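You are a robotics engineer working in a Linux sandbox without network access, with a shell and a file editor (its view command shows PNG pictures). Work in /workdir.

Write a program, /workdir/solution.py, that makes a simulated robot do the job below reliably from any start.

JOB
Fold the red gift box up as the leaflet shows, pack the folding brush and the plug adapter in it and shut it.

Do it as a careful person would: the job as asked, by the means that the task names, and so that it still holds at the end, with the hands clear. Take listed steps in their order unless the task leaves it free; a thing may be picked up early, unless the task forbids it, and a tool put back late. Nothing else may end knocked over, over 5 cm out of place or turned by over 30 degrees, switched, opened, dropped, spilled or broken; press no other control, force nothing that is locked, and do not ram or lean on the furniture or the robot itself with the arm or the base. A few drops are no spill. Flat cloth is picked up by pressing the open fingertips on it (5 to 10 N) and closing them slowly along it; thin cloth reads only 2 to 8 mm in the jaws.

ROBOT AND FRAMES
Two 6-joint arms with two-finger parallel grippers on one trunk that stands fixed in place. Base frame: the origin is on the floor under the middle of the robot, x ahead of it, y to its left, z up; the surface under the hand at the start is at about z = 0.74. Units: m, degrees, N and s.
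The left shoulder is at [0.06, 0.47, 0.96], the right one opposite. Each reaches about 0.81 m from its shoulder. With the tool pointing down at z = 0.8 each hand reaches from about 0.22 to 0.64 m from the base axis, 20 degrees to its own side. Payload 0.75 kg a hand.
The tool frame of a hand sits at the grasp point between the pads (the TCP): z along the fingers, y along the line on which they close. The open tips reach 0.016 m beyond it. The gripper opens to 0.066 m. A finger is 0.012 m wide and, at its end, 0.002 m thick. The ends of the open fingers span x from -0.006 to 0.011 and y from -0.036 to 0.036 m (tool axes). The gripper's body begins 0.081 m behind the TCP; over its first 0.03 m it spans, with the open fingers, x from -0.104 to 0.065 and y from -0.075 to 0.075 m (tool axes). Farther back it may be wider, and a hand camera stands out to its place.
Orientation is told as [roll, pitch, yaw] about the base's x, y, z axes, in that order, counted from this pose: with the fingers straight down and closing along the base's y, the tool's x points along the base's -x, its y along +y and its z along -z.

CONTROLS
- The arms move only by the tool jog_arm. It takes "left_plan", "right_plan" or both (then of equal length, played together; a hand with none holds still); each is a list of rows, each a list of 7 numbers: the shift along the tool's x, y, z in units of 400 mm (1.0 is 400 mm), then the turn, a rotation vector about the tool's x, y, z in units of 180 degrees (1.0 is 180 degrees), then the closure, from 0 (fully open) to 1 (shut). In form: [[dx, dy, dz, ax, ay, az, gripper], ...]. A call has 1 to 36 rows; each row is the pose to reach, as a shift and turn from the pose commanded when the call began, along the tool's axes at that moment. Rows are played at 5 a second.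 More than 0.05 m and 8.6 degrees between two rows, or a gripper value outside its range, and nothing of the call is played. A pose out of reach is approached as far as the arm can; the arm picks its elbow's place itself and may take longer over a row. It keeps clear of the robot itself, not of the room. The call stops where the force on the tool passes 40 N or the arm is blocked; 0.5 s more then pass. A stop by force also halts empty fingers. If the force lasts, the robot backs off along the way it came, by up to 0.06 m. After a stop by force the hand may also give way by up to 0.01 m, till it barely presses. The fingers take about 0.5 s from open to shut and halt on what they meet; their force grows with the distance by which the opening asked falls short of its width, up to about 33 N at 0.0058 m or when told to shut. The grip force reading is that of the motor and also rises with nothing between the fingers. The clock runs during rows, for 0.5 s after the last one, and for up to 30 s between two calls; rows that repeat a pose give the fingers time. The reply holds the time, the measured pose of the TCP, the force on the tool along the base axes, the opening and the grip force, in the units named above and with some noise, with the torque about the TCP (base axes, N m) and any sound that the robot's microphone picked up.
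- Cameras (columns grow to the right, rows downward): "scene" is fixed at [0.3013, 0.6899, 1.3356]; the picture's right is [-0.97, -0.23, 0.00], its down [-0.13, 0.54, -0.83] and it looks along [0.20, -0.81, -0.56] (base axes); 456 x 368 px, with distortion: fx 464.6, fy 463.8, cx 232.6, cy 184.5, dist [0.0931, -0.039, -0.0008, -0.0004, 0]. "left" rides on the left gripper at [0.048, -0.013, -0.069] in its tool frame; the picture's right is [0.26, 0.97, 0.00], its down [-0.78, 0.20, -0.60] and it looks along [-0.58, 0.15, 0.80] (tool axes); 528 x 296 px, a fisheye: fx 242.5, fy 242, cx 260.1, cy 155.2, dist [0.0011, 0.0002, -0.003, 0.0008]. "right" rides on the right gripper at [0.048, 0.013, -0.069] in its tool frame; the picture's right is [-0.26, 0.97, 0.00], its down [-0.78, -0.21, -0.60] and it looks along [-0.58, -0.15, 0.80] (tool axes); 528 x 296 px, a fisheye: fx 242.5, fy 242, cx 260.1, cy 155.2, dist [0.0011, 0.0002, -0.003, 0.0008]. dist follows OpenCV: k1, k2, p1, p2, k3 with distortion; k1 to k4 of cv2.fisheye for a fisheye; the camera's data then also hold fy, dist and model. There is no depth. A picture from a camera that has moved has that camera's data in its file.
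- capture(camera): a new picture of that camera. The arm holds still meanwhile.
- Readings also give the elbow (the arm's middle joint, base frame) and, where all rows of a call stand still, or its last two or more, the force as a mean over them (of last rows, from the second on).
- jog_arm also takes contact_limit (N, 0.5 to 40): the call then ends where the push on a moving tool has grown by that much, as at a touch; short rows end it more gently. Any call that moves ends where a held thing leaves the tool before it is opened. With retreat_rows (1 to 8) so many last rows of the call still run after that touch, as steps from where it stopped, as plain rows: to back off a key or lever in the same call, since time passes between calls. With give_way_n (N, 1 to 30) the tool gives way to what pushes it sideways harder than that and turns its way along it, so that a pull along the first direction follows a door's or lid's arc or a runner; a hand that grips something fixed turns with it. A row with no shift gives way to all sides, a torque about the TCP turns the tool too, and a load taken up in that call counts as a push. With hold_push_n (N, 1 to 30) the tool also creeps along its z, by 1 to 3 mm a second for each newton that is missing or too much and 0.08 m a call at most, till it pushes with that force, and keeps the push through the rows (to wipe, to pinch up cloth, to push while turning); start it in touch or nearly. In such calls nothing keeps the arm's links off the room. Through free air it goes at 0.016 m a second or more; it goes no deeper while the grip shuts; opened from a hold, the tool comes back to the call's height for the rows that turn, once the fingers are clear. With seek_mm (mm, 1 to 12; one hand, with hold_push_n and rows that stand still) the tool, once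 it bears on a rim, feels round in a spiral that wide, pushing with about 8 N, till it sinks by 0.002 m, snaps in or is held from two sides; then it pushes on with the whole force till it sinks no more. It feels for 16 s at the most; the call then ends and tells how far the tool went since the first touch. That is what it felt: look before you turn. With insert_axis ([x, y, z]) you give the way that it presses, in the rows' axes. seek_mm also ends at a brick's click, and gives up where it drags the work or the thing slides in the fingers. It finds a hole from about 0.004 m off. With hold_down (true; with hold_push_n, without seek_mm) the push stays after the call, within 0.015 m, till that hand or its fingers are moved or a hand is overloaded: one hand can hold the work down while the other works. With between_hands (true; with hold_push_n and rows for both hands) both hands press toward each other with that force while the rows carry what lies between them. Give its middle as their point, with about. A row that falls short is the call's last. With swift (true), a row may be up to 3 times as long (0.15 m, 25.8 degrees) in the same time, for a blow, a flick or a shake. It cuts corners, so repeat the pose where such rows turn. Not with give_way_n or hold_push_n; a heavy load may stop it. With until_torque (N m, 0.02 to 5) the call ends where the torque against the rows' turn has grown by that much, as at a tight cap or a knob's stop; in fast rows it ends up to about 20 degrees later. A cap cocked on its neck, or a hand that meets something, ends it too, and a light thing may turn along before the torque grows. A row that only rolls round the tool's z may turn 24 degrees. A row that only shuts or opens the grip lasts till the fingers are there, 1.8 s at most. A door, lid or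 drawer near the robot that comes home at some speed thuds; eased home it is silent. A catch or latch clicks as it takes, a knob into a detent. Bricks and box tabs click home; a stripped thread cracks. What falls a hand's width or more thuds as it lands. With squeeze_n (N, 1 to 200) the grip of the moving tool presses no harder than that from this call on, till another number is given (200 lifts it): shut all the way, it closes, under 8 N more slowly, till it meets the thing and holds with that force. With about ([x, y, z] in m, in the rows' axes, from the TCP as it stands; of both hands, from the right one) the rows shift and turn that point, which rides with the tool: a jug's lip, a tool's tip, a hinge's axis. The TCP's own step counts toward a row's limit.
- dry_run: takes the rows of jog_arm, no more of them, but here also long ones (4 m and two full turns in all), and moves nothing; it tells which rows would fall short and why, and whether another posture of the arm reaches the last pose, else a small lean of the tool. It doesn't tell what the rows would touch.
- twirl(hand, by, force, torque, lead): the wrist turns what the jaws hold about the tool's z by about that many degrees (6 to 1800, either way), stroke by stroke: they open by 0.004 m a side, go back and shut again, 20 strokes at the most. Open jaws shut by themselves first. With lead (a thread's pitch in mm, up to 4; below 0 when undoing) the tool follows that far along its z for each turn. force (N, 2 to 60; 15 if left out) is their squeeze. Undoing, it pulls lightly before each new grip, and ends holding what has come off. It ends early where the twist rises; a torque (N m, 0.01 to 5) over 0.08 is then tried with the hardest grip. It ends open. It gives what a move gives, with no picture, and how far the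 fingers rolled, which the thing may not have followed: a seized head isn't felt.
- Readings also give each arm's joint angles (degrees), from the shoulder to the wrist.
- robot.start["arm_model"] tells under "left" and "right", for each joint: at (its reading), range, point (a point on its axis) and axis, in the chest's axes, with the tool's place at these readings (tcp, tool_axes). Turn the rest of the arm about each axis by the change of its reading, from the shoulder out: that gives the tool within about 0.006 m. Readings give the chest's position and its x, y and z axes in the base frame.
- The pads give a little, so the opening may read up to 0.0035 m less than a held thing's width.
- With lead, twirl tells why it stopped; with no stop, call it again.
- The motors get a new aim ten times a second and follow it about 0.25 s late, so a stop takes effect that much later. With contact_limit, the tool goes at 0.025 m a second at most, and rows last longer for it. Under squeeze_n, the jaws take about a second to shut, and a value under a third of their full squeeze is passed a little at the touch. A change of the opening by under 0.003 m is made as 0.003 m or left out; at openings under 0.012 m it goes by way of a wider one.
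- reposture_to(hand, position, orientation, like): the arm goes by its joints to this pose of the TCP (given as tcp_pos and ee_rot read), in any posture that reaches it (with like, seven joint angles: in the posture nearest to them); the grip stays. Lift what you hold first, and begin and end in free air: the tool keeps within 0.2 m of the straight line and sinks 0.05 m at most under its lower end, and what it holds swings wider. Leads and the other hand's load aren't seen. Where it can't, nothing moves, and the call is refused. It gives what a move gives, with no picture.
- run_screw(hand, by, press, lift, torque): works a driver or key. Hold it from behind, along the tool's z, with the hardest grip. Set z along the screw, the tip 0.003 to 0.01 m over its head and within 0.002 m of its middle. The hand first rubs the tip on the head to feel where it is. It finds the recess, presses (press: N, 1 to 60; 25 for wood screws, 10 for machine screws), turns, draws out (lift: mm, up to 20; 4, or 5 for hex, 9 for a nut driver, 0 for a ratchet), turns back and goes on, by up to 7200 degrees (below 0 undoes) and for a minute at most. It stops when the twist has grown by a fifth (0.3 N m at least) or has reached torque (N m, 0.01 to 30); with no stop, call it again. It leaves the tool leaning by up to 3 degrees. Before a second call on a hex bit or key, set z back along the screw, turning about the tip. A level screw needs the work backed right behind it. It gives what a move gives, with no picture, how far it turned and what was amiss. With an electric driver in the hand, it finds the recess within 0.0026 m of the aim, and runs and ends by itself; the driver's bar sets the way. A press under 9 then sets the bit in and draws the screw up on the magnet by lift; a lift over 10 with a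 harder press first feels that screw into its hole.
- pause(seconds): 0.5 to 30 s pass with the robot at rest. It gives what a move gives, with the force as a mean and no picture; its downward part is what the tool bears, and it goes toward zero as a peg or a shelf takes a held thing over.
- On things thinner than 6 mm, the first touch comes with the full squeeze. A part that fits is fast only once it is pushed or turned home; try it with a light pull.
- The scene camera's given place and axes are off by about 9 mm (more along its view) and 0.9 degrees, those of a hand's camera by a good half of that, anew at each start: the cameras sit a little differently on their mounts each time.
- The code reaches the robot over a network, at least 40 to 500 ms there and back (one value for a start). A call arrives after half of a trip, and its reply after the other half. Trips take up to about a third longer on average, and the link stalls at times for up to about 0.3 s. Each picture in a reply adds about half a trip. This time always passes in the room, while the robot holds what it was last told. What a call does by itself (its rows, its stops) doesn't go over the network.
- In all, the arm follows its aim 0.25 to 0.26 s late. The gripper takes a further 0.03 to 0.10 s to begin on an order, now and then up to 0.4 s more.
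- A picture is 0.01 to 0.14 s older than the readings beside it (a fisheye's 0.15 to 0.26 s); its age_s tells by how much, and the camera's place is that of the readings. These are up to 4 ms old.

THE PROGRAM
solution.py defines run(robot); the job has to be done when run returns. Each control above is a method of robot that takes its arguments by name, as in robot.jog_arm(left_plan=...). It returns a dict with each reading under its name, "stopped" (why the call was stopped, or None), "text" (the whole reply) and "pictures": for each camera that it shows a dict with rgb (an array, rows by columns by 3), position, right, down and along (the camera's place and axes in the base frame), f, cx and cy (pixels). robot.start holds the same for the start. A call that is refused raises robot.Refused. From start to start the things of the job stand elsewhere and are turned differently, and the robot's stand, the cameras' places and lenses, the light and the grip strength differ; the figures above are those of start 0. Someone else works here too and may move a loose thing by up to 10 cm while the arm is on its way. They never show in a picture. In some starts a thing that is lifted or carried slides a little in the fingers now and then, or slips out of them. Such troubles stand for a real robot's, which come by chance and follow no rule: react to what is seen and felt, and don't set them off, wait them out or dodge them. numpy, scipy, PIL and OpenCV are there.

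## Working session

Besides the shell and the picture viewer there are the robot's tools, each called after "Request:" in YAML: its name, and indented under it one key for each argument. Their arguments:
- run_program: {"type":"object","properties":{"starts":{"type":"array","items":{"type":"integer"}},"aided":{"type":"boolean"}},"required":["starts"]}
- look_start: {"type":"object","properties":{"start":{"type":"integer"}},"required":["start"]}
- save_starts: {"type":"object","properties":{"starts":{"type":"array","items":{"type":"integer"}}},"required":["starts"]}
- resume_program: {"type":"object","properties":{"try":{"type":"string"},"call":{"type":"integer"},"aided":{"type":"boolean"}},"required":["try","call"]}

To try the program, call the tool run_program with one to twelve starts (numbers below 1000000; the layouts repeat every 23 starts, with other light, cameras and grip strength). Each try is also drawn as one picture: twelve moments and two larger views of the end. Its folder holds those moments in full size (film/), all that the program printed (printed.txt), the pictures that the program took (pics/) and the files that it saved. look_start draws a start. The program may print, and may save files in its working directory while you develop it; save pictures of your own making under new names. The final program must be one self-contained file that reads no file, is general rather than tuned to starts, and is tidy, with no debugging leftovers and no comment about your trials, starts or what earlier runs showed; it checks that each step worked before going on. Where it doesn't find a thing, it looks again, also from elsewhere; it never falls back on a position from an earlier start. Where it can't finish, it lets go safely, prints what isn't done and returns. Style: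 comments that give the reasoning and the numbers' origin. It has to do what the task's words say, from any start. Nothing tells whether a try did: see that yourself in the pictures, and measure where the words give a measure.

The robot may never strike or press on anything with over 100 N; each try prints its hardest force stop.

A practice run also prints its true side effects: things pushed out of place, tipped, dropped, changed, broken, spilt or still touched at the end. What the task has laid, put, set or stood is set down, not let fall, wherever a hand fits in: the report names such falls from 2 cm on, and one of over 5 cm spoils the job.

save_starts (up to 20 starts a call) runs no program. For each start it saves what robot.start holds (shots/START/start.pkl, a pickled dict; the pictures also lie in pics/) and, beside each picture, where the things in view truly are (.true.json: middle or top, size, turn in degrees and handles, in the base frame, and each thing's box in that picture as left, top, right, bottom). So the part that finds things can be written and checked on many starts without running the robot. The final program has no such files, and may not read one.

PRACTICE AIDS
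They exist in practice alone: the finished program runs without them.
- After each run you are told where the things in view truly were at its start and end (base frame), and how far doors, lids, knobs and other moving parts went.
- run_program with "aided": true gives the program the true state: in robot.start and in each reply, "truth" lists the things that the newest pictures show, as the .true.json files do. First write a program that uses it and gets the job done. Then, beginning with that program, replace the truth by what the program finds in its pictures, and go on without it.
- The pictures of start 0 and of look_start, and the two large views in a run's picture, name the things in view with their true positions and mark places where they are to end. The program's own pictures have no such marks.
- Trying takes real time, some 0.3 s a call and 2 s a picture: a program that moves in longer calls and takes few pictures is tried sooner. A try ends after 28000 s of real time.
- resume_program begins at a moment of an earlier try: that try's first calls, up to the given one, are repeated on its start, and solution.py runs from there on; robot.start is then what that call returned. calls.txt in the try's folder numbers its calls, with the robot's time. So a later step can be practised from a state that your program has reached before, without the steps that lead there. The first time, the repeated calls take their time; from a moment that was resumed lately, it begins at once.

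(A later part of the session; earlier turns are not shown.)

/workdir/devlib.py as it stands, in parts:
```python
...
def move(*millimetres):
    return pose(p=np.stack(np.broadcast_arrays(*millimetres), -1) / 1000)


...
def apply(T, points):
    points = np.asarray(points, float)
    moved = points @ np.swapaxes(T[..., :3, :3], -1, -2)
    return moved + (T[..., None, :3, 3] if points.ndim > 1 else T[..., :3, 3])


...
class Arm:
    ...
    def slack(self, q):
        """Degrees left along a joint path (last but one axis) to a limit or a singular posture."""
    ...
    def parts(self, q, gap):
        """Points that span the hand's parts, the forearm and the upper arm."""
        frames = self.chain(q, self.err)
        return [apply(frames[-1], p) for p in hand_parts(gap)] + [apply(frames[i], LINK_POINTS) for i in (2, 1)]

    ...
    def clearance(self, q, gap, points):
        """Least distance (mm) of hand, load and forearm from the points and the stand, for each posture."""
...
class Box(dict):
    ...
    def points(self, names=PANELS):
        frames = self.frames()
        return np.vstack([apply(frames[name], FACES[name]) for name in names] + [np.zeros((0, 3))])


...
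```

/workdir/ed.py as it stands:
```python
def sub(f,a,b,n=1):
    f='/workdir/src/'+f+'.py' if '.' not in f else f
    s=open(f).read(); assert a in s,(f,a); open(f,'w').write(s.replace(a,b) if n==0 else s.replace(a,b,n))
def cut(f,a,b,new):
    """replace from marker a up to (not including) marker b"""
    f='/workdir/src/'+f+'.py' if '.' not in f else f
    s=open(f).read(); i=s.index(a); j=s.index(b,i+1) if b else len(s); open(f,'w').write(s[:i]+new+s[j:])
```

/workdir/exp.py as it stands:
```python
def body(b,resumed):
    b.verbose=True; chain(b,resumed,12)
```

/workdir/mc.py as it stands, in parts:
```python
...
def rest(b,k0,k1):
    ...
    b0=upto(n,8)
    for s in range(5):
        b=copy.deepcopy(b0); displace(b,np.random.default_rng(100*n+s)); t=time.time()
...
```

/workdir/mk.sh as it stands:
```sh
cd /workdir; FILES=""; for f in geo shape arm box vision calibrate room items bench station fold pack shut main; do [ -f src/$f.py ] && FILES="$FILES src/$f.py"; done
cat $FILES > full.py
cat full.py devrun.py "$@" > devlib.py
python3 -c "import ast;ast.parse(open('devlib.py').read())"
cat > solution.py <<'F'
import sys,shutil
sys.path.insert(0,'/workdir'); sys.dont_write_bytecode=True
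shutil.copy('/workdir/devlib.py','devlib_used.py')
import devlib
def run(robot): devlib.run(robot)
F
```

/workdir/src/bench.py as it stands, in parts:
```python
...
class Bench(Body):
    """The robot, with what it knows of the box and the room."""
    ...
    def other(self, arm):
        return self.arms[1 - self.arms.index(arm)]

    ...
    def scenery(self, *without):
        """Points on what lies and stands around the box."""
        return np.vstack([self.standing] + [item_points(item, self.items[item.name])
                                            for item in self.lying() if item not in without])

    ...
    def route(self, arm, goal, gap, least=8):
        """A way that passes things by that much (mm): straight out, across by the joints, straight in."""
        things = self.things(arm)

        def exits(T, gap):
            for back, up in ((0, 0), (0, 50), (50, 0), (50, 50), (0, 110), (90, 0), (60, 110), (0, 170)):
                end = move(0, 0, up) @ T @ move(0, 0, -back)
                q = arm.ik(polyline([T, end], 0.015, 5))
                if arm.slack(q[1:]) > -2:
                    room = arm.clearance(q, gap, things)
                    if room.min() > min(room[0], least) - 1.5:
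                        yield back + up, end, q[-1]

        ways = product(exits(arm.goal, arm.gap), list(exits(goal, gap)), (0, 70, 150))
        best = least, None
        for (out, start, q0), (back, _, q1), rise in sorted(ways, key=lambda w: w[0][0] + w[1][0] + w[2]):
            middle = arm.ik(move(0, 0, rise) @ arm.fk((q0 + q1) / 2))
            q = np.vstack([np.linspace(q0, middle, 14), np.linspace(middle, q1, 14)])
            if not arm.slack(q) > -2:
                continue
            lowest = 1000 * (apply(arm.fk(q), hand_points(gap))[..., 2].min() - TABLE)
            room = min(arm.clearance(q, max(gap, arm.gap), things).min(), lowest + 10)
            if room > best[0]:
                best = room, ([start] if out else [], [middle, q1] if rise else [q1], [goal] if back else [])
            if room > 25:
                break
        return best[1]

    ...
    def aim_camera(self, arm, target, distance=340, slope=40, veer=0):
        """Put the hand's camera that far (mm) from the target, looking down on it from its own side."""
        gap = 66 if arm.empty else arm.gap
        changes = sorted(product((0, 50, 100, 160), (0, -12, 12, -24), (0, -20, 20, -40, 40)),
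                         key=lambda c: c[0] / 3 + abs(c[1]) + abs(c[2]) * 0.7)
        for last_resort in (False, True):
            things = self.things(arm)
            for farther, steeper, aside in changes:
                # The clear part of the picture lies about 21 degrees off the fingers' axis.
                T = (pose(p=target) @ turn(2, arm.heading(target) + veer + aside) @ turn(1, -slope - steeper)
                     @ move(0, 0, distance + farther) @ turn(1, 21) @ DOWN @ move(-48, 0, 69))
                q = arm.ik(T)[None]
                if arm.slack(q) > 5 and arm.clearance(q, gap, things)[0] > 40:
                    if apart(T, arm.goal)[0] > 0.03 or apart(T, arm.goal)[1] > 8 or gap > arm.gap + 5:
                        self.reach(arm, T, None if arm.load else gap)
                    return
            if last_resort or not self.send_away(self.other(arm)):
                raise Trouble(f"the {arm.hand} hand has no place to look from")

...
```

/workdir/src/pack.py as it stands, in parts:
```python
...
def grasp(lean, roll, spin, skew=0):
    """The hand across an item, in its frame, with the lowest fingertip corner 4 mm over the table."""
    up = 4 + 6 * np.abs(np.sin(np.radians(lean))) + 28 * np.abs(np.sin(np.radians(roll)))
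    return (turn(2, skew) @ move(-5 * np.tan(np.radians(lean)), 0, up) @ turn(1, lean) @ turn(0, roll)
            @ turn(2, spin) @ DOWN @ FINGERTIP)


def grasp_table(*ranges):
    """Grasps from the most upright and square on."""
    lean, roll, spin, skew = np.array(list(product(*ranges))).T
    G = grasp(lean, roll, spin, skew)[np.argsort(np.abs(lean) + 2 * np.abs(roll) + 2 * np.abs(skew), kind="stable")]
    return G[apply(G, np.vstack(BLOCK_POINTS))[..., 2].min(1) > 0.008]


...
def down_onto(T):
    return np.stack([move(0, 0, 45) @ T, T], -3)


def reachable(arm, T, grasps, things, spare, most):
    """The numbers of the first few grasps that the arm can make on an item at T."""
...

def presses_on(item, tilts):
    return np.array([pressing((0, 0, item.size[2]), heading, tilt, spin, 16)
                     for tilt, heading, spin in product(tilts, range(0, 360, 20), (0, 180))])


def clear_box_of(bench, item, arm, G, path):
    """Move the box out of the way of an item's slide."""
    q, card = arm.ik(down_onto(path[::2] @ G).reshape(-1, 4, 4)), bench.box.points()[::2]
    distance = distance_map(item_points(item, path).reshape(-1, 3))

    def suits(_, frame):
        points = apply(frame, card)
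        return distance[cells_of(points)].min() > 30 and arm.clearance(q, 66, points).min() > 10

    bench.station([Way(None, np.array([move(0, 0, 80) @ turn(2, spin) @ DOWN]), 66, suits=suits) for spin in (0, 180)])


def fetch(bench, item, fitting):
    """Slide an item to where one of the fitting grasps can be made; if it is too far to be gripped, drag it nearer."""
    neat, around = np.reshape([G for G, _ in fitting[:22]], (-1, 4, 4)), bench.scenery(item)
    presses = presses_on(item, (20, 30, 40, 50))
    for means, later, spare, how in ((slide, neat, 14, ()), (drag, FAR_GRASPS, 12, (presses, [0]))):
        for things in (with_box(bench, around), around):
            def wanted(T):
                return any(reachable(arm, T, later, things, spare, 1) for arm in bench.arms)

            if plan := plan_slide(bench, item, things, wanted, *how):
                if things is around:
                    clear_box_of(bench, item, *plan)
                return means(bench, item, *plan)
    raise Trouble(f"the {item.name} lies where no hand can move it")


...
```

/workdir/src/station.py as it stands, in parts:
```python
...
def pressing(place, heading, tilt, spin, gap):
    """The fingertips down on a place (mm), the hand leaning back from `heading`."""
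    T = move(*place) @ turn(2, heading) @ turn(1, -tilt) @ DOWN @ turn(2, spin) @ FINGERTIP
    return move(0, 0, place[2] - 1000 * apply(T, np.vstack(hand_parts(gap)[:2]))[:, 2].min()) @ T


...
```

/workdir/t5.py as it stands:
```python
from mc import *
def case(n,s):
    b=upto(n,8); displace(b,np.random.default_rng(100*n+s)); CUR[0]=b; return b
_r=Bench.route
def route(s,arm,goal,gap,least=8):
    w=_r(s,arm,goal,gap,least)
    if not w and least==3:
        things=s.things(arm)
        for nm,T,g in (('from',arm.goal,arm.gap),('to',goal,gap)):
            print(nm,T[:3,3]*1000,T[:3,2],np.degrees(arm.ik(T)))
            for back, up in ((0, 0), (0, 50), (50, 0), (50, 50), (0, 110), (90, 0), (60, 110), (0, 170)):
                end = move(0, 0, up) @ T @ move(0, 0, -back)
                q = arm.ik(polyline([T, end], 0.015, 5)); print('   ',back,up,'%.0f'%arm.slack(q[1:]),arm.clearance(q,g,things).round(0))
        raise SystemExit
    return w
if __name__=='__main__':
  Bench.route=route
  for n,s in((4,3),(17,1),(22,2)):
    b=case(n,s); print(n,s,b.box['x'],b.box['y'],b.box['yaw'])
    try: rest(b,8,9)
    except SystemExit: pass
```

```bash
cd /workdir; python3 - <<'E'
from ed import *
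sub('bench','(0, -12, 12, -24), (0, -20','(0, -12, 12, -24, 24), (0, -20')
E
cat > t6.py <<'E'
from t5 import *
def route2(s,arm,goal,gap,least=8):
    w=_r(s,arm,goal,gap,least)
    if not w and least==3:
        o=s.other(arm); parts=dict(box=apply(s.box.pose,s.box.points()),stand=s.standing,sc=s.scenery(),other=np.vstack(o.parts(o.q,o.gap)))
        print(s.box)
        for u0,u1 in ((50,0),(90,0),(90,50),(110,50)):
          q0,q1=arm.ik(move(0,0,u0)@arm.goal),arm.ik(move(0,0,u1)@goal)
          for rise in (0,70):
            middle = arm.ik(move(0, 0, rise) @ arm.fk((q0 + q1) / 2))
            q = np.vstack([np.linspace(q0, middle, 14), np.linspace(middle, q1, 14)])
            print(u0,u1,rise,'%.0f'%arm.slack(q),{k:arm.clearance(q,gap,v).min().round(0) for k,v in parts.items()}, arm.clearance(q,gap,parts['box']).argmin())
        raise SystemExit
    return w
Bench.route=route2
for n,s in ((15,4),(4,3),(17,1),(22,2)):
    b=case(n,s)
    try: print(rest(b,8,9),''.join(b.out))
    except SystemExit: pass
E
python3 t6.py | sed 's/np.float64//g'
```

```text
Traceback (most recent call last):
  File "/workdir/t6.py", line 17, in <module>
    b=case(n,s)
  File "/workdir/t5.py", line 3, in case
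    b=upto(n,8); displace(b,np.random.default_rng(100*n+s)); CUR[0]=b; return b
  File "/workdir/mc.py", line 4, in upto
    b=FakeBench(n); b.overview()
                    ~~~~~~~~~~^^
  File "src/bench.py", line 112, in overview
    self.aim_camera(arm, target, veer=veer * np.sign(arm.shoulder[1]))
    ~~~~~~~~~~~~~~~^^^^^^^^^^^^^^^^^^^^^^^^^^^^^^^^^^^^^^^^^^^^^^^^^^^
  File "src/bench.py", line 102, in aim_camera
    self.reach(arm, T, None if arm.load else gap)
    ~~~~~~~~~~^^^^^^^^^^^^^^^^^^^^^^^^^^^^^^^^^^^
  File "src/bench.py", line 68, in reach
    way = self.route(arm, goal, width)
  File "/workdir/t6.py", line 3, in route2
    w=_r(s,arm,goal,gap,least)
      ^^
NameError: name '_r' is not defined
```

```bash
cd /workdir; sed -i '1a _r=Bench.route' t6.py; python3 t6.py | sed 's/np.float64//g'
```

```text
False |(385,-30,10)R~f560,83~pL{the plug adapter lies where no hand can move it @fetch}{the plug adapter lies where no hand can move it @fetch}{the plug adapter lies where no hand can move it @fetch}
{'x': (347.7777777777778), 'y': (48.518518518518526), 'yaw': (-165.92592592592592), 'right_side': 89, 'left_side': 89, 'left_front_ear': 89, 'left_back_ear': 89, 'right_front_ear': 89, 'right_back_ear': 89, 'front': 90, 'rim': 82, 'inner': 98, 'right_wing': 72, 'left_wing': 72, 'flap': 52, 'back': 40, 'lid': 2}
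50 0 0 8 {'box': (-10.0), 'stand': (232.0), 'sc': (232.0), 'other': (226.0)} 11
50 0 70 2 {'box': (-6.0), 'stand': (236.0), 'sc': (236.0), 'other': (226.0)} 10
90 0 0 2 {'box': (-10.0), 'stand': (235.0), 'sc': (235.0), 'other': (226.0)} 12
90 0 70 -10 {'box': (7.0), 'stand': (234.0), 'sc': (234.0), 'other': (226.0)} 8
90 50 0 2 {'box': (-9.0), 'stand': (247.0), 'sc': (247.0), 'other': (199.0)} 10
90 50 70 -99 {'box': (nan), 'stand': (nan), 'sc': (nan), 'other': (nan)} 0
110 50 0 -5 {'box': (-7.0), 'stand': (247.0), 'sc': (247.0), 'other': (199.0)} 11
110 50 70 -99 {'box': (nan), 'stand': (nan), 'sc': (nan), 'other': (nan)} 0
{'x': (400.0), 'y': (-30.000000000000075), 'yaw': (4.163904119470544e-15), 'left_side': 89, 'right_side': 89, 'left_front_ear': 89, 'left_back_ear': 89, 'right_front_ear': 89, 'right_back_ear': 89, 'front': 90, 'rim': 82, 'inner': 98, 'right_wing': 72, 'left_wing': 72, 'flap': 52, 'back': 40, 'lid': 2}
50 0 0 15 {'box': (-10.0), 'stand': (26.0), 'sc': (26.0), 'other': (261.0)} 16
50 0 70 7 {'box': (-9.0), 'stand': (26.0), 'sc': (26.0), 'other': (261.0)} 8
90 0 0 10 {'box': (-10.0), 'stand': (59.0), 'sc': (59.0), 'other': (261.0)} 12
90 0 70 0 {'box': (-2.0), 'stand': (59.0), 'sc': (59.0), 'other': (261.0)} 6
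90 50 0 10 {'box': (-10.0), 'stand': (59.0), 'sc': (59.0), 'other': (245.0)} 9
90 50 70 -99 {'box': (nan), 'stand': (nan), 'sc': (nan), 'other': (nan)} 0
110 50 0 6 {'box': (-6.0), 'stand': (78.0), 'sc': (78.0), 'other': (245.0)} 9
110 50 70 -99 {'box': (nan), 'stand': (nan), 'sc': (nan), 'other': (nan)} 0
{'x': (400.0), 'y': (-30.000000000000025), 'yaw': (-4.935948372995557e-15), 'right_side': 89, 'left_side': 89, 'left_front_ear': 89, 'left_back_ear': 89, 'right_front_ear': 89, 'right_back_ear': 89, 'front': 90, 'rim': 82, 'inner': 98, 'right_wing': 72, 'left_wing': 72, 'flap': 52, 'back': 40, 'lid': 2}
50 0 0 8 {'box': (-11.0), 'stand': (84.0), 'sc': (84.0), 'other': (259.0)} 8
50 0 70 7 {'box': (-8.0), 'stand': (84.0), 'sc': (84.0), 'other': (259.0)} 7
90 0 0 2 {'box': (-10.0), 'stand': (99.0), 'sc': (99.0), 'other': (259.0)} 7
90 0 70 -1 {'box': (-2.0), 'stand': (99.0), 'sc': (99.0), 'other': (259.0)} 5
90 50 0 2 {'box': (-7.0), 'stand': (99.0), 'sc': (99.0), 'other': (246.0)} 6
90 50 70 -99 {'box': (nan), 'stand': (nan), 'sc': (nan), 'other': (nan)} 0
110 50 0 -4 {'box': (-2.0), 'stand': (111.0), 'sc': (111.0), 'other': (246.0)} 6
110 50 70 -99 {'box': (nan), 'stand': (nan), 'sc': (nan), 'other': (nan)} 0
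```

```bash
cd /workdir; python3 - <<'E'
from ed import *
sub('bench','list(exits(goal, gap)), (0, 70, 150))','list(exits(goal, gap)), (0, 70, 150, 160, 240, 320))')
sub('bench','''            middle = arm.ik(move(0, 0, rise) @ arm.fk((q0 + q1) / 2))
''','''            middle = (q0 + q1) / 2
            if rise > 150:        # a stretched arm gets higher only by swinging up from the shoulder
                middle[1] -= rise / 1000
            else:
                middle = arm.ik(move(0, 0, rise) @ arm.fk(middle))
''')
E
python3 t6.py | sed 's/np.float64//g' | cut -c1-200
```

```text
False |(385,-30,10)R~f560,83~pL{the plug adapter lies where no hand can move it @fetch}{the plug adapter lies where no hand can move it @fetch}{the plug adapter lies where no hand can move it @fetch}
True |L~p575,-166~R
True |LDRAG629,-72~~p575,-117~R
True |DRAG615,90~~f580,150~L~p572,-154~R
```

```bash
cd /workdir; cat > t6.py <<'E'
from t5 import *
for n,s,it in ((0,4,BRUSH),(10,4,BRUSH),(13,0,ADAPTER),(15,2,ADAPTER),(15,4,ADAPTER)):
    b=case(n,s); T=b.items[it.name]; print(n,s,T[:2,3],b.box['x'],b.box['y'],b.box['yaw'])
    for tilt in (30,40,50,55,60,65,70):
        G=presses_on(it,(tilt,)); low=apply(G,np.vstack(BLOCK_POINTS))[...,2].min(1)*1000
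        print('  ',tilt,[ (len(reachable(a,T,G,b.scenery(it),3,99)), len(reachable(a,T,G[low>8],b.scenery(it),3,99)), a.slack(a.ik(down_onto(T@G))).max().round(0)) for a in b.arms],low[:2].round(0))
    print('   far',[len(reachable(a,T,FAR_GRASPS,b.scenery(it),3,99)) for a in b.arms])
E
python3 t6.py | sed 's/np.float64//g' | cut -c1-200
```

```text
0 4 [0.67 0.04] 309.99999999999994 10.000000000000002 -4.666716966951782e-15
   30 [(0, 0, (-99.0)), (0, 0, (-99.0))] [68. 60.]
   40 [(0, 0, (-15.0)), (0, 0, (-99.0))] [52. 33.]
   50 [(0, 0, (3.0)), (0, 0, (-99.0))] [35.  6.]
   55 [(0, 0, (1.0)), (0, 0, (-99.0))] [26. -8.]
   60 [(0, 0, (1.0)), (0, 0, (-99.0))] [ 17. -21.]
   65 [(0, 0, (1.0)), (0, 0, (-99.0))] [  8. -35.]
   70 [(0, 0, (3.0)), (0, 0, (-34.0))] [ -0. -46.]
   far [0, 0]
10 4 [0.63 0.06] 310.0 -10.000000000000064 6.897520163988021e-15
   30 [(0, 0, (3.0)), (0, 0, (-99.0))] [68. 60.]
   40 [(0, 0, (18.0)), (0, 0, (-99.0))] [52. 33.]
   50 [(0, 0, (16.0)), (0, 0, (-99.0))] [35.  6.]
   55 [(0, 0, (17.0)), (0, 0, (-99.0))] [26. -8.]
   60 [(0, 0, (16.0)), (0, 0, (-17.0))] [ 17. -21.]
   65 [(0, 0, (14.0)), (0, 0, (-15.0))] [  8. -35.]
   70 [(0, 0, (17.0)), (0, 0, (-15.0))] [ -0. -46.]
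   far [0, 0]
13 0 [ 0.66 -0.04] 310.0000000000001 10.000000000000057 5.900623445225312e-15
   30 [(0, 0, (-99.0)), (0, 0, (-99.0))] [70. 62.]
   40 [(0, 0, (-99.0)), (0, 0, (-10.0))] [54. 35.]
   50 [(0, 0, (-99.0)), (0, 0, (5.0))] [37.  8.]
   55 [(0, 0, (-99.0)), (0, 0, (2.0))] [28. -6.]
   60 [(0, 0, (-99.0)), (0, 0, (3.0))] [ 19. -19.]
   65 [(0, 0, (-24.0)), (0, 0, (3.0))] [ 10. -33.]
   70 [(0, 0, (-23.0)), (1, 0, (4.0))] [  2. -44.]
   far [0, 0]
15 2 [0.64 0.  ] 400.0 -30.00000000000015 -9.781673763147341e-15
   30 [(0, 0, (-99.0)), (0, 0, (-99.0))] [70. 62.]
   40 [(0, 0, (-99.0)), (0, 0, (-99.0))] [54. 35.]
   50 [(0, 0, (2.0)), (0, 0, (-2.0))] [37.  8.]
   55 [(0, 0, (3.0)), (0, 0, (2.0))] [28. -6.]
   60 [(0, 0, (1.0)), (0, 0, (-0.0))] [ 19. -19.]
   65 [(0, 0, (1.0)), (0, 0, (0.0))] [ 10. -33.]
   70 [(0, 0, (4.0)), (0, 0, (1.0))] [  2. -44.]
   far [0, 0]
15 4 [ 0.65 -0.01] 400.0 -30.00000000000015 -9.781673763147341e-15
   30 [(0, 0, (-99.0)), (0, 0, (-99.0))] [70. 62.]
   40 [(0, 0, (-99.0)), (0, 0, (-99.0))] [54. 35.]
   50 [(0, 0, (-8.0)), (0, 0, (-0.0))] [37.  8.]
   55 [(0, 0, (-3.0)), (0, 0, (3.0))] [28. -6.]
   60 [(0, 0, (-2.0)), (0, 0, (-2.0))] [ 19. -19.]
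   65 [(0, 0, (-5.0)), (0, 0, (-2.0))] [ 10. -33.]
   70 [(0, 0, (-2.0)), (0, 0, (2.0))] [  2. -44.]
   far [0, 0]
```

```bash
cd /workdir; python3 - <<'E'
from ed import *
cut('pack','def presses_on','def clear_box_of','''def presses_on(item, tilts, places=(0,)):
    """The nearly shut fingertips on the item's top, at places along it that are shares of its length."""
    return off_table(np.array([pressing((place * item.size[0], 0, item.size[2]), heading, tilt, spin, 16)
                               for place, tilt, heading, spin in product(places, tilts, range(0, 360, 15), (0, 180))]))


''')
sub('pack','''def grasp_table(*ranges):''','''def off_table(G):
    return G[apply(G, np.vstack(BLOCK_POINTS))[..., 2].min(1) > 0.008]


def grasp_table(*ranges):''')
sub('pack','''    G = grasp(lean, roll, spin, skew)[np.argsort(np.abs(lean) + 2 * np.abs(roll) + 2 * np.abs(skew), kind="stable")]
    return G[apply(G, np.vstack(BLOCK_POINTS))[..., 2].min(1) > 0.008]
''','''    order = np.argsort(np.abs(lean) + 2 * np.abs(roll) + 2 * np.abs(skew), kind="stable")
    return off_table(grasp(lean, roll, spin, skew)[order])
''')
sub('pack','presses_on(item, (20, 30, 40, 50))','presses_on(item, (20, 30, 40, 50, 60), (0, -0.3, 0.3))')
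E
cat > t6.py <<'E'
from t5 import *
for n,s in ((0,4),(10,4),(13,0),(15,2),(15,4)):
    b=case(n,s); print(rest(b,8,9),''.join(b.out)[:200])
E
python3 t6.py
```

```text
True |DRAG630,73~~f540,73~LR
True |DRAG583,44~~f513,44~LR
True |~f597,-198~RDRAG613,-38~~p560,-83~R
True |(355,50,-0)L~f542,62~LDRAGp606,36~~pp571,97~L
False |(385,-30,10)R~f560,83~pL{the plug adapter lies where no hand can move it @fetch}{the plug adapter lies where no hand can move it @fetch}{the plug adapter lies where no hand can move it @fetch}
```

```bash
cd /workdir; sh mk.sh exp.py; sed -i 's/for s in range(5):/for s in range(5,11):/' mc.py; (export OMP_NUM_THREADS=1 OPENBLAS_NUM_THREADS=1; seq 0 22 | xargs -P1 -n1 python3 mc.py 2>&1 | sort -n > m1.txt) > /dev/null 2>&1 &
```

```text
(no output)
```

Request:
run_program:
  starts: [23,27,28,29,30,32,34,35,36,37]
  aided: true

```text
start 23: the program ran to its end; ended at 1502 s after 850 calls; force stops 0; side effects: none; picture: runs/107_start23/film.png
truly, at the start (base frame, m): red gift box middle [0.3, -0.108, 0.741], turned -17.0 degrees; folding brush middle [0.602, 0.066, 0.75], turned 158.0 degrees; red gift box inside top [0.3, -0.107, 0.743], turned -17.0 degrees; plug adapter middle [0.5, -0.222, 0.751], turned -4.0 degrees; red gift box right front ear middle [0.388, -0.231, 0.741], turned to -0.0 degrees (shut 90.0, open 0.0); red gift box right side middle [0.415, -0.143, 0.741], turned to -0.0 degrees (shut 90.0, open 0.0); lamp lens middle [0.437, 0.635, 0.753], turned -90.0 degrees; small roller middle [0.437, 0.759, 0.771], turned -90.0 degrees; red gift box wall top middle [0.263, -0.23, 0.741], turned to -0.0 degrees (shut 90.0, open 0.0); heat dial middle [0.437, 0.696, 0.748], turned -50.0 degrees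; red gift box inner wall middle [0.254, -0.26, 0.741], turned to -0.0 degrees (shut 90.0, open 0.0); red gift box front wall middle [0.273, -0.2, 0.741], turned to -0.0 degrees (shut 90.0, open 0.0); medium roller middle [0.509, 0.634, 0.771], turned -90.0 degrees; small roller middle [0.509, 0.696, 0.771], turned -90.0 degrees; medium roller middle [0.509, 0.759, 0.771], turned -90.0 degrees; air baffle middle [0.47, 0.535, 0.752], turned -90.0 degrees
truly, at the end (base frame, m): red gift box right back ear middle [0.322, 0.111, 0.77], turned to 89.5 degrees (shut 90.0, open 0.0); red gift box left lid wing middle [0.369, -0.043, 0.776], turned to 88.2 degrees (shut 90.0, open 0.0); red gift box right lid wing middle [0.382, 0.132, 0.776], turned to 88.2 degrees (shut 90.0, open 0.0); red gift box left back ear middle [0.312, -0.013, 0.77], turned to 89.5 degrees (shut 90.0, open 0.0); red gift box left side middle [0.373, -0.047, 0.77], turned to 89.5 degrees (shut 90.0, open 0.0); red gift box right side middle [0.387, 0.136, 0.77], turned to 89.5 degrees (shut 90.0, open 0.0); red gift box lid middle [0.373, 0.045, 0.797], turned to 93.4 degrees (shut 90.0, open 0.0); red gift box back wall middle [0.313, 0.049, 0.77], turned to 87.8 degrees (shut 90.0, open 0.0); red gift box wall top middle [0.443, 0.039, 0.799], turned to 82.2 degrees (shut 90.0, open 0.0); short finger middle [0.465, 0.195, 0.76], turned -90.0 degrees; red gift box inner wall middle [0.44, 0.04, 0.771], turned to 97.0 degrees (shut 90.0, open 0.0); red gift box front wall middle [0.447, 0.039, 0.77], turned to 89.6 degrees (shut 90.0, open 0.0); long finger middle [0.465, 0.245, 0.766], turned -90.0 degrees; long finger middle [0.515, 0.195, 0.766], turned -90.0 degrees; short finger middle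 [0.515, 0.245, 0.76], turned -90.0 degrees; long finger middle [0.565, 0.195, 0.766], turned -90.0 degrees
truly, parts that move: red gift box right front ear turns from 90 (shut) to 0 (open) degrees: -0 at the start, -39.7 to 148.4 on the way, 89.6 at the end; red gift box right side turns from 90 (shut) to 0 (open) degrees: -0 at the start, -0 to 151.9 on the way, 89.5 at the end; red gift box wall top turns from 90 (shut) to 0 (open) degrees: -0 at the start, -0.2 to 98.3 on the way, 82.2 at the end; red gift box inner wall turns from 90 (shut) to 0 (open) degrees: -0 at the start, -0 to 108.4 on the way, 97 at the end; red gift box front wall turns from 90 (shut) to 0 (open) degrees: -0 at the start, -1.1 to 90.5 on the way, 89.6 at the end; red gift box left front ear turns from 90 (shut) to 0 (open) degrees: -0 at the start, -29 to 149.5 on the way, 89.6 at the end; red gift box left side turns from 90 (shut) to 0 (open) degrees: -0 at the start, -0 to 148.9 on the way, 89.5 at the end; red gift box left lid wing turns from 90 (shut) to 0 (open) degrees: 0 at the start, 0 to 125.4 on the way, 88.2 at the end

start 27: the program ran to its end; ended at 1581 s after 851 calls; force stops 0; side effects: none; picture: runs/107_start27/film.png
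truly, at the start (base frame, m): red gift box middle [0.329, -0.018, 0.741], turned 37.0 degrees; folding brush middle [0.501, 0.196, 0.75], turned -130.0 degrees; red gift box inside top [0.328, -0.016, 0.743], turned 37.0 degrees; plug adapter middle [0.566, -0.065, 0.751], turned 23.0 degrees; red gift box right lid wing middle [0.301, 0.198, 0.741], turned to 0.0 degrees (shut 90.0, open 0.0); red gift box right back ear middle [0.368, 0.129, 0.741], turned to 0.0 degrees (shut 90.0, open 0.0); red gift box left front ear middle [0.289, -0.164, 0.741], turned to -0.0 degrees (shut 90.0, open 0.0); red gift box front wall middle [0.386, -0.094, 0.741], turned to -0.0 degrees (shut 90.0, open 0.0); red gift box wall top middle [0.406, -0.119, 0.741], turned to -0.0 degrees (shut 90.0, open 0.0); red gift box inner wall middle [0.425, -0.144, 0.741], turned to -0.0 degrees (shut 90.0, open 0.0); red gift box left side middle [0.233, -0.09, 0.741], turned to 0.0 degrees (shut 90.0, open 0.0); short finger middle [0.515, 0.295, 0.76], turned -90.0 degrees; red gift box lid middle [0.217, 0.13, 0.741], turned to -0.0 degrees (shut 90.0, open 0.0); red gift box right side middle [0.424, 0.055, 0.741], turned to -0.0 degrees (shut 90.0, open 0.0); long finger middle [0.515, 0.345, 0.766], turned -90.0 degrees; red gift box back wall middle [0.271, 0.058, 0.741], turned to -0.0 degrees (shut 90.0, open 0.0)
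truly, at the end (base frame, m): red gift box left lid wing middle [0.376, -0.035, 0.776], turned to 88.2 degrees (shut 90.0, open 0.0); red gift box right lid wing middle [0.405, 0.138, 0.776], turned to 88.2 degrees (shut 90.0, open 0.0); red gift box left side middle [0.38, -0.039, 0.77], turned to 89.5 degrees (shut 90.0, open 0.0); red gift box left back ear middle [0.322, 0.0, 0.77], turned to 89.5 degrees (shut 90.0, open 0.0); red gift box lid middle [0.388, 0.052, 0.798], turned to 93.1 degrees (shut 90.0, open 0.0); red gift box back wall middle [0.328, 0.062, 0.77], turned to 87.8 degrees (shut 90.0, open 0.0); red gift box right side middle [0.41, 0.142, 0.77], turned to 89.5 degrees (shut 90.0, open 0.0); red gift box wall top middle [0.458, 0.041, 0.799], turned to 80.4 degrees (shut 90.0, open 0.0); red gift box lid flap middle [0.45, 0.042, 0.773], turned to 86.8 degrees (shut 90.0, open 0.0); red gift box inner wall middle [0.454, 0.041, 0.772], turned to 98.7 degrees (shut 90.0, open 0.0); red gift box front wall middle [0.461, 0.04, 0.77], turned to 89.6 degrees (shut 90.0, open 0.0); short finger middle [0.515, 0.295, 0.76], turned -90.0 degrees; long finger middle [0.515, 0.345, 0.766], turned -90.0 degrees; long finger middle [0.565, 0.295, 0.766], turned -90.0 degrees; short finger middle [0.565, 0.345, 0.76], turned -90.0 degrees; long finger middle [0.615, 0.295, 0.766], turned -90.0 degrees
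truly, parts that move: red gift box right lid wing turns from 90 (shut) to 0 (open) degrees: 0 at the start, 0 to 121.8 on the way, 88.2 at the end; red gift box right back ear turns from 90 (shut) to 0 (open) degrees: 0 at the start, -35.1 to 148.1 on the way, 89.5 at the end; red gift box left front ear turns from 90 (shut) to 0 (open) degrees: -0 at the start, -31.9 to 150 on the way, 89.6 at the end; red gift box front wall turns from 90 (shut) to 0 (open) degrees: -0 at the start, -2.1 to 90.5 on the way, 89.6 at the end; red gift box wall top turns from 90 (shut) to 0 (open) degrees: -0 at the start, -0.2 to 98.3 on the way, 80.4 at the end; red gift box inner wall turns from 90 (shut) to 0 (open) degrees: -0 at the start, -0 to 108.9 on the way, 98.7 at the end; red gift box left side turns from 90 (shut) to 0 (open) degrees: 0 at the start, 0 to 149.6 on the way, 89.5 at the end; red gift box lid turns from 90 (shut) to 0 (open) degrees: -0 at the start, -1.7 to 93.1 on the way, 93.1 at the end

start 28: the program ran to its end; ended at 1457 s after 842 calls; force stops 0; side effects: none; picture: runs/107_start28/film.png
truly, at the start (base frame, m): red gift box middle [0.402, 0.045, 0.741], turned 35.0 degrees; folding brush middle [0.682, 0.152, 0.75], turned -130.0 degrees; red gift box inside top [0.401, 0.046, 0.743], turned 35.0 degrees; plug adapter middle [0.596, -0.168, 0.751], turned -72.0 degrees; small roller middle [0.487, 0.809, 0.771], turned -90.0 degrees; lamp lens middle [0.487, 0.685, 0.753], turned -90.0 degrees; heat dial middle [0.487, 0.746, 0.748], turned -50.0 degrees; small roller middle [0.559, 0.746, 0.771], turned -90.0 degrees; pin tub middle [0.477, 0.892, 0.757], turned -90.0 degrees; medium roller middle [0.559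, 0.684, 0.771], turned -90.0 degrees; medium roller middle [0.559, 0.809, 0.771], turned -90.0 degrees; air baffle middle [0.52, 0.585, 0.752], turned -90.0 degrees; center button middle [0.5, 0.505, 0.749], turned -90.0 degrees; large roller middle [0.631, 0.746, 0.771], turned -90.0 degrees; large roller middle [0.631, 0.684, 0.771], turned -90.0 degrees; small roller middle [0.631, 0.809, 0.771], turned -90.0 degrees
truly, at the end (base frame, m): red gift box right back ear middle [0.336, 0.123, 0.77], turned to 89.5 degrees (shut 90.0, open 0.0); red gift box left lid wing middle [0.373, -0.034, 0.777], turned to 88.1 degrees (shut 90.0, open 0.0); red gift box left back ear middle [0.318, -0.001, 0.77], turned to 89.5 degrees (shut 90.0, open 0.0); red gift box right lid wing middle [0.398, 0.139, 0.777], turned to 88.2 degrees (shut 90.0, open 0.0); red gift box left side middle [0.377, -0.039, 0.77], turned to 89.3 degrees (shut 90.0, open 0.0); red gift box lid middle [0.383, 0.053, 0.798], turned to 92.6 degrees (shut 90.0, open 0.0); red gift box back wall middle [0.323, 0.062, 0.77], turned to 87.8 degrees (shut 90.0, open 0.0); red gift box right side middle [0.403, 0.143, 0.77], turned to 89.5 degrees (shut 90.0, open 0.0); red gift box wall top middle [0.453, 0.043, 0.799], turned to 82.0 degrees (shut 90.0, open 0.0); red gift box inner wall middle [0.449, 0.043, 0.771], turned to 97.3 degrees (shut 90.0, open 0.0); red gift box front wall middle [0.456, 0.042, 0.77], turned to 89.6 degrees (shut 90.0, open 0.0); short finger middle [0.515, 0.245, 0.76], turned -90.0 degrees; long finger middle [0.515, 0.295, 0.766], turned -90.0 degrees; long finger middle [0.565, 0.245, 0.766], turned -90.0 degrees; short finger middle [0.565, 0.295, 0.76], turned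 -90.0 degrees; long finger middle [0.615, 0.245, 0.766], turned -90.0 degrees
truly, parts that move: red gift box lid turns from 90 (shut) to 0 (open) degrees: -0 at the start, -0.9 to 92.6 on the way, 92.6 at the end; red gift box lid flap turns from 90 (shut) to 0 (open) degrees: -0 at the start, -5.4 to 110.1 on the way, 87.2 at the end; red gift box left lid wing turns from 90 (shut) to 0 (open) degrees: 0 at the start, 0 to 133.6 on the way, 88.1 at the end; red gift box back wall turns from 90 (shut) to 0 (open) degrees: -0 at the start, -1.2 to 90.4 on the way, 87.8 at the end; red gift box right lid wing turns from 90 (shut) to 0 (open) degrees: 0 at the start, 0 to 124.8 on the way, 88.2 at the end; red gift box left back ear turns from 90 (shut) to 0 (open) degrees: 0 at the start, -31.1 to 147.4 on the way, 89.5 at the end; red gift box right back ear turns from 90 (shut) to 0 (open) degrees: 0 at the start, -37.5 to 148.1 on the way, 89.5 at the end; red gift box left side turns from 90 (shut) to 0 (open) degrees: -0 at the start, -0 to 149.4 on the way, 89.3 at the end

start 29: the program ran to its end; ended at 1436 s after 779 calls; force stops 0; side effects: none; picture: runs/107_start29/film.png
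truly, at the start (base frame, m): red gift box middle [0.349, -0.022, 0.741], turned -34.0 degrees; folding brush middle [0.651, 0.102, 0.75], turned 150.0 degrees; red gift box inside top [0.35, -0.021, 0.743], turned -34.0 degrees; plug adapter middle [0.617, -0.127, 0.751], turned -10.0 degrees; red gift box wall top middle [0.277, -0.128, 0.741], turned to -0.0 degrees (shut 90.0, open 0.0); red gift box front wall middle [0.295, -0.101, 0.741], turned to -0.0 degrees (shut 90.0, open 0.0); red gift box inner wall middle [0.26, -0.153, 0.741], turned to -0.0 degrees (shut 90.0, open 0.0); red gift box right front ear middle [0.396, -0.167, 0.741], turned to -0.0 degrees (shut 90.0, open 0.0); red gift box right side middle [0.448, -0.09, 0.741], turned to -0.0 degrees (shut 90.0, open 0.0); red gift box left front ear middle [0.198, -0.031, 0.741], turned to -0.0 degrees (shut 90.0, open 0.0); lamp lens middle [0.487, 0.735, 0.753], turned -90.0 degrees; heat dial middle [0.487, 0.797, 0.748], turned -50.0 degrees; small roller middle [0.487, 0.859, 0.771], turned -90.0 degrees; red gift box left side middle [0.25, 0.045, 0.741], turned to -0.0 degrees (shut 90.0, open 0.0); medium roller middle [0.559, 0.735, 0.771], turned -90.0 degrees; red gift box back wall middle [0.403, 0.056, 0.741], turned to -0.0 degrees (shut 90.0, open 0.0)
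truly, at the end (base frame, m): red gift box left lid wing middle [0.363, -0.038, 0.777], turned to 88.2 degrees (shut 90.0, open 0.0); red gift box left side middle [0.366, -0.043, 0.77], turned to 89.8 degrees (shut 90.0, open 0.0); red gift box right lid wing middle [0.397, 0.134, 0.777], turned to 88.2 degrees (shut 90.0, open 0.0); red gift box left back ear middle [0.31, -0.002, 0.77], turned to 89.5 degrees (shut 90.0, open 0.0); red gift box lid middle [0.377, 0.049, 0.798], turned to 92.3 degrees (shut 90.0, open 0.0); red gift box back wall middle [0.317, 0.06, 0.77], turned to 87.8 degrees (shut 90.0, open 0.0); red gift box right side middle [0.401, 0.137, 0.77], turned to 89.9 degrees (shut 90.0, open 0.0); red gift box wall top middle [0.446, 0.035, 0.799], turned to 82.1 degrees (shut 90.0, open 0.0); red gift box inner wall middle [0.442, 0.036, 0.771], turned to 97.1 degrees (shut 90.0, open 0.0); red gift box front wall middle [0.449, 0.034, 0.77], turned to 89.6 degrees (shut 90.0, open 0.0); short finger middle [0.515, 0.295, 0.76], turned -90.0 degrees; long finger middle [0.515, 0.345, 0.766], turned -90.0 degrees; long finger middle [0.565, 0.295, 0.766], turned -90.0 degrees; short finger middle [0.565, 0.345, 0.76], turned -90.0 degrees; long finger middle [0.615, 0.295, 0.766], turned -90.0 degrees; short finger middle [0.615, 0.345, 0.76], turned -90.0 degrees
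truly, parts that move: red gift box wall top turns from 90 (shut) to 0 (open) degrees: -0 at the start, -0.1 to 98.4 on the way, 82.1 at the end; red gift box front wall turns from 90 (shut) to 0 (open) degrees: -0 at the start, -1.6 to 90.6 on the way, 89.6 at the end; red gift box inner wall turns from 90 (shut) to 0 (open) degrees: -0 at the start, -0 to 109.2 on the way, 97.1 at the end; red gift box right front ear turns from 90 (shut) to 0 (open) degrees: -0 at the start, -43.5 to 149.8 on the way, 89.6 at the end; red gift box right side turns from 90 (shut) to 0 (open) degrees: -0 at the start, -0 to 152.9 on the way, 89.9 at the end; red gift box left front ear turns from 90 (shut) to 0 (open) degrees: -0 at the start, -35.8 to 150.5 on the way, 89.6 at the end; red gift box left side turns from 90 (shut) to 0 (open) degrees: -0 at the start, -0 to 150.7 on the way, 89.8 at the end; red gift box back wall turns from 90 (shut) to 0 (open) degrees: -0 at the start, -1.2 to 90.4 on the way, 87.8 at the end

start 30: the program ran to its end; ended at 1547 s after 816 calls; force stops 0; side effects: none; picture: runs/107_start30/film.png
truly, at the start (base frame, m): red gift box middle [0.305, -0.032, 0.741], turned -29.0 degrees; folding brush middle [0.476, -0.124, 0.75], turned 62.0 degrees; red gift box inside top [0.306, -0.031, 0.743], turned -29.0 degrees; plug adapter middle [0.576, -0.071, 0.751], turned 127.0 degrees; red gift box back wall middle [0.351, 0.051, 0.741], turned to -0.0 degrees (shut 90.0, open 0.0); red gift box lid middle [0.395, 0.13, 0.742], turned to 0.0 degrees (shut 90.0, open 0.0); red gift box left back ear middle [0.245, 0.107, 0.742], turned to 0.0 degrees (shut 90.0, open 0.0); red gift box right front ear middle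 [0.366, -0.171, 0.741], turned to -0.0 degrees (shut 90.0, open 0.0); red gift box left lid wing middle [0.301, 0.185, 0.742], turned to 0.0 degrees (shut 90.0, open 0.0); red gift box right back ear middle [0.455, -0.009, 0.742], turned to 0.0 degrees (shut 90.0, open 0.0); red gift box right lid wing middle [0.491, 0.081, 0.742], turned to 0.0 degrees (shut 90.0, open 0.0); red gift box left side middle [0.2, 0.026, 0.741], turned to -0.0 degrees (shut 90.0, open 0.0); red gift box right side middle [0.41, -0.09, 0.741], turned to -0.0 degrees (shut 90.0, open 0.0); red gift box lid flap middle [0.436, 0.205, 0.741], turned to -0.0 degrees (shut 90.0, open 0.0); red gift box inner wall middle [0.229, -0.171, 0.741], turned to 0.0 degrees (shut 90.0, open 0.0); red gift box front wall middle [0.259, -0.116, 0.741], turned to -0.0 degrees (shut 90.0, open 0.0)
truly, at the end (base frame, m): red gift box right back ear middle [0.333, 0.125, 0.77], turned to 89.5 degrees (shut 90.0, open 0.0); red gift box left lid wing middle [0.368, -0.033, 0.776], turned to 88.2 degrees (shut 90.0, open 0.0); red gift box right lid wing middle [0.396, 0.141, 0.776], turned to 88.2 degrees (shut 90.0, open 0.0); red gift box left side middle [0.372, -0.037, 0.77], turned to 89.5 degrees (shut 90.0, open 0.0); red gift box lid middle [0.38, 0.054, 0.797], turned to 93.0 degrees (shut 90.0, open 0.0); red gift box left back ear middle [0.314, 0.002, 0.77], turned to 89.5 degrees (shut 90.0, open 0.0); red gift box back wall middle [0.32, 0.064, 0.77], turned to 88.5 degrees (shut 90.0, open 0.0); red gift box right side middle [0.401, 0.144, 0.77], turned to 89.5 degrees (shut 90.0, open 0.0); red gift box wall top middle [0.449, 0.043, 0.799], turned to 81.6 degrees (shut 90.0, open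 0.0); red gift box inner wall middle [0.445, 0.044, 0.771], turned to 97.6 degrees (shut 90.0, open 0.0); short finger middle [0.465, 0.245, 0.76], turned -90.0 degrees; red gift box front wall middle [0.452, 0.043, 0.77], turned to 89.6 degrees (shut 90.0, open 0.0); long finger middle [0.465, 0.295, 0.766], turned -90.0 degrees; long finger middle [0.515, 0.245, 0.766], turned -90.0 degrees; short finger middle [0.515, 0.295, 0.76], turned -90.0 degrees; long finger middle [0.565, 0.245, 0.766], turned -90.0 degrees
truly, parts that move: red gift box back wall turns from 90 (shut) to 0 (open) degrees: -0 at the start, -2.3 to 90.4 on the way, 88.5 at the end; red gift box lid turns from 90 (shut) to 0 (open) degrees: 0 at the start, -1.1 to 93 on the way, 93 at the end; red gift box left back ear turns from 90 (shut) to 0 (open) degrees: 0 at the start, -31.7 to 149.7 on the way, 89.5 at the end; red gift box right front ear turns from 90 (shut) to 0 (open) degrees: -0 at the start, -32 to 148.7 on the way, 89.6 at the end; red gift box left lid wing turns from 90 (shut) to 0 (open) degrees: 0 at the start, 0 to 122 on the way, 88.2 at the end; red gift box right back ear turns from 90 (shut) to 0 (open) degrees: 0 at the start, -32.4 to 150.1 on the way, 89.5 at the end; red gift box right lid wing turns from 90 (shut) to 0 (open) degrees: 0 at the start, 0 to 126 on the way, 88.2 at the end; red gift box left side turns from 90 (shut) to 0 (open) degrees: -0 at the start, -0 to 149.5 on the way, 89.5 at the end

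start 32: the program ran to its end; ended at 1720 s after 871 calls; force stops 0; side effects: none; picture: runs/107_start32/film.png
truly, at the start (base frame, m): red gift box middle [0.32, -0.137, 0.741], turned -17.0 degrees; folding brush middle [0.612, 0.048, 0.75], turned 28.0 degrees; red gift box inside top [0.321, -0.135, 0.743], turned -17.0 degrees; plug adapter middle [0.554, -0.162, 0.751], turned 149.0 degrees; red gift box right front ear middle [0.408, -0.261, 0.741], turned to -0.0 degrees (shut 90.0, open 0.0); red gift box wall top middle [0.283, -0.259, 0.741], turned to -0.0 degrees (shut 90.0, open 0.0); red gift box inner wall middle [0.274, -0.289, 0.741], turned to -0.0 degrees (shut 90.0, open 0.0); red gift box right side middle [0.435, -0.172, 0.741], turned to -0.0 degrees (shut 90.0, open 0.0); red gift box front wall middle [0.292, -0.228, 0.741], turned to -0.0 degrees (shut 90.0, open 0.0); lamp lens middle [0.437, 0.685, 0.753], turned -90.0 degrees; medium roller middle [0.509, 0.684, 0.771], turned -90.0 degrees; heat dial middle [0.437, 0.746, 0.748], turned -50.0 degrees; small roller middle [0.509, 0.746, 0.771], turned -90.0 degrees; air baffle middle [0.47, 0.585, 0.752], turned -90.0 degrees; small roller middle [0.437, 0.809, 0.771], turned -90.0 degrees; red gift box right back ear middle [0.462, -0.084, 0.741], turned to 0.0 degrees (shut 90.0, open 0.0)
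truly, at the end (base frame, m): red gift box left lid wing middle [0.482, -0.06, 0.803], turned to 88.1 degrees (shut 90.0, open 0.0); red gift box right lid wing middle [0.501, 0.114, 0.803], turned to 88.1 degrees (shut 90.0, open 0.0); red gift box lid middle [0.481, 0.028, 0.821], turned to 72.6 degrees (shut 90.0, open 0.0); red gift box right back ear middle [0.438, 0.095, 0.77], turned to 89.4 degrees (shut 90.0, open 0.0); red gift box left back ear middle [0.424, -0.028, 0.77], turned to 89.4 degrees (shut 90.0, open 0.0); red gift box back wall middle [0.426, 0.034, 0.77], turned to 85.7 degrees (shut 90.0, open 0.0); red gift box right side middle [0.505, 0.117, 0.77], turned to 89.8 degrees (shut 90.0, open 0.0); red gift box left side middle [0.484, -0.065, 0.77], turned to 89.8 degrees (shut 90.0, open 0.0); short finger middle [0.465, 0.245, 0.76], turned -90.0 degrees; long finger middle [0.515, 0.245, 0.766], turned -90.0 degrees; long finger middle [0.465, 0.295, 0.766], turned -90.0 degrees; short finger middle [0.515, 0.295, 0.76], turned -90.0 degrees; red gift box inner wall middle [0.554, 0.02, 0.77], turned to 84.3 degrees (shut 90.0, open 0.0); long finger middle [0.565, 0.245, 0.766], turned -90.0 degrees; red gift box front wall middle [0.561, 0.019, 0.77], turned to 89.5 degrees (shut 90.0, open 0.0); short finger middle [0.565, 0.295, 0.76], turned -90.0 degrees
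truly, parts that move: red gift box right front ear turns from 90 (shut) to 0 (open) degrees: -0 at the start, -19 to 150.2 on the way, 89.6 at the end; red gift box wall top turns from 90 (shut) to 0 (open) degrees: -0 at the start, -0.2 to 98.5 on the way, 95 at the end; red gift box inner wall turns from 90 (shut) to 0 (open) degrees: -0 at the start, -0 to 108.7 on the way, 84.3 at the end; red gift box right side turns from 90 (shut) to 0 (open) degrees: -0 at the start, -0 to 145 on the way, 89.8 at the end; red gift box front wall turns from 90 (shut) to 0 (open) degrees: -0 at the start, -0.9 to 90.6 on the way, 89.5 at the end; red gift box right back ear turns from 90 (shut) to 0 (open) degrees: 0 at the start, -19.3 to 149.3 on the way, 89.4 at the end; red gift box left side turns from 90 (shut) to 0 (open) degrees: -0 at the start, -0 to 151 on the way, 89.8 at the end; red gift box left front ear turns from 90 (shut) to 0 (open) degrees: -0 at the start, -37.1 to 149 on the way, 89.6 at the end

start 34: the program ran to its end; ended at 1551 s after 818 calls; force stops 0; side effects: none; picture: runs/107_start34/film.png
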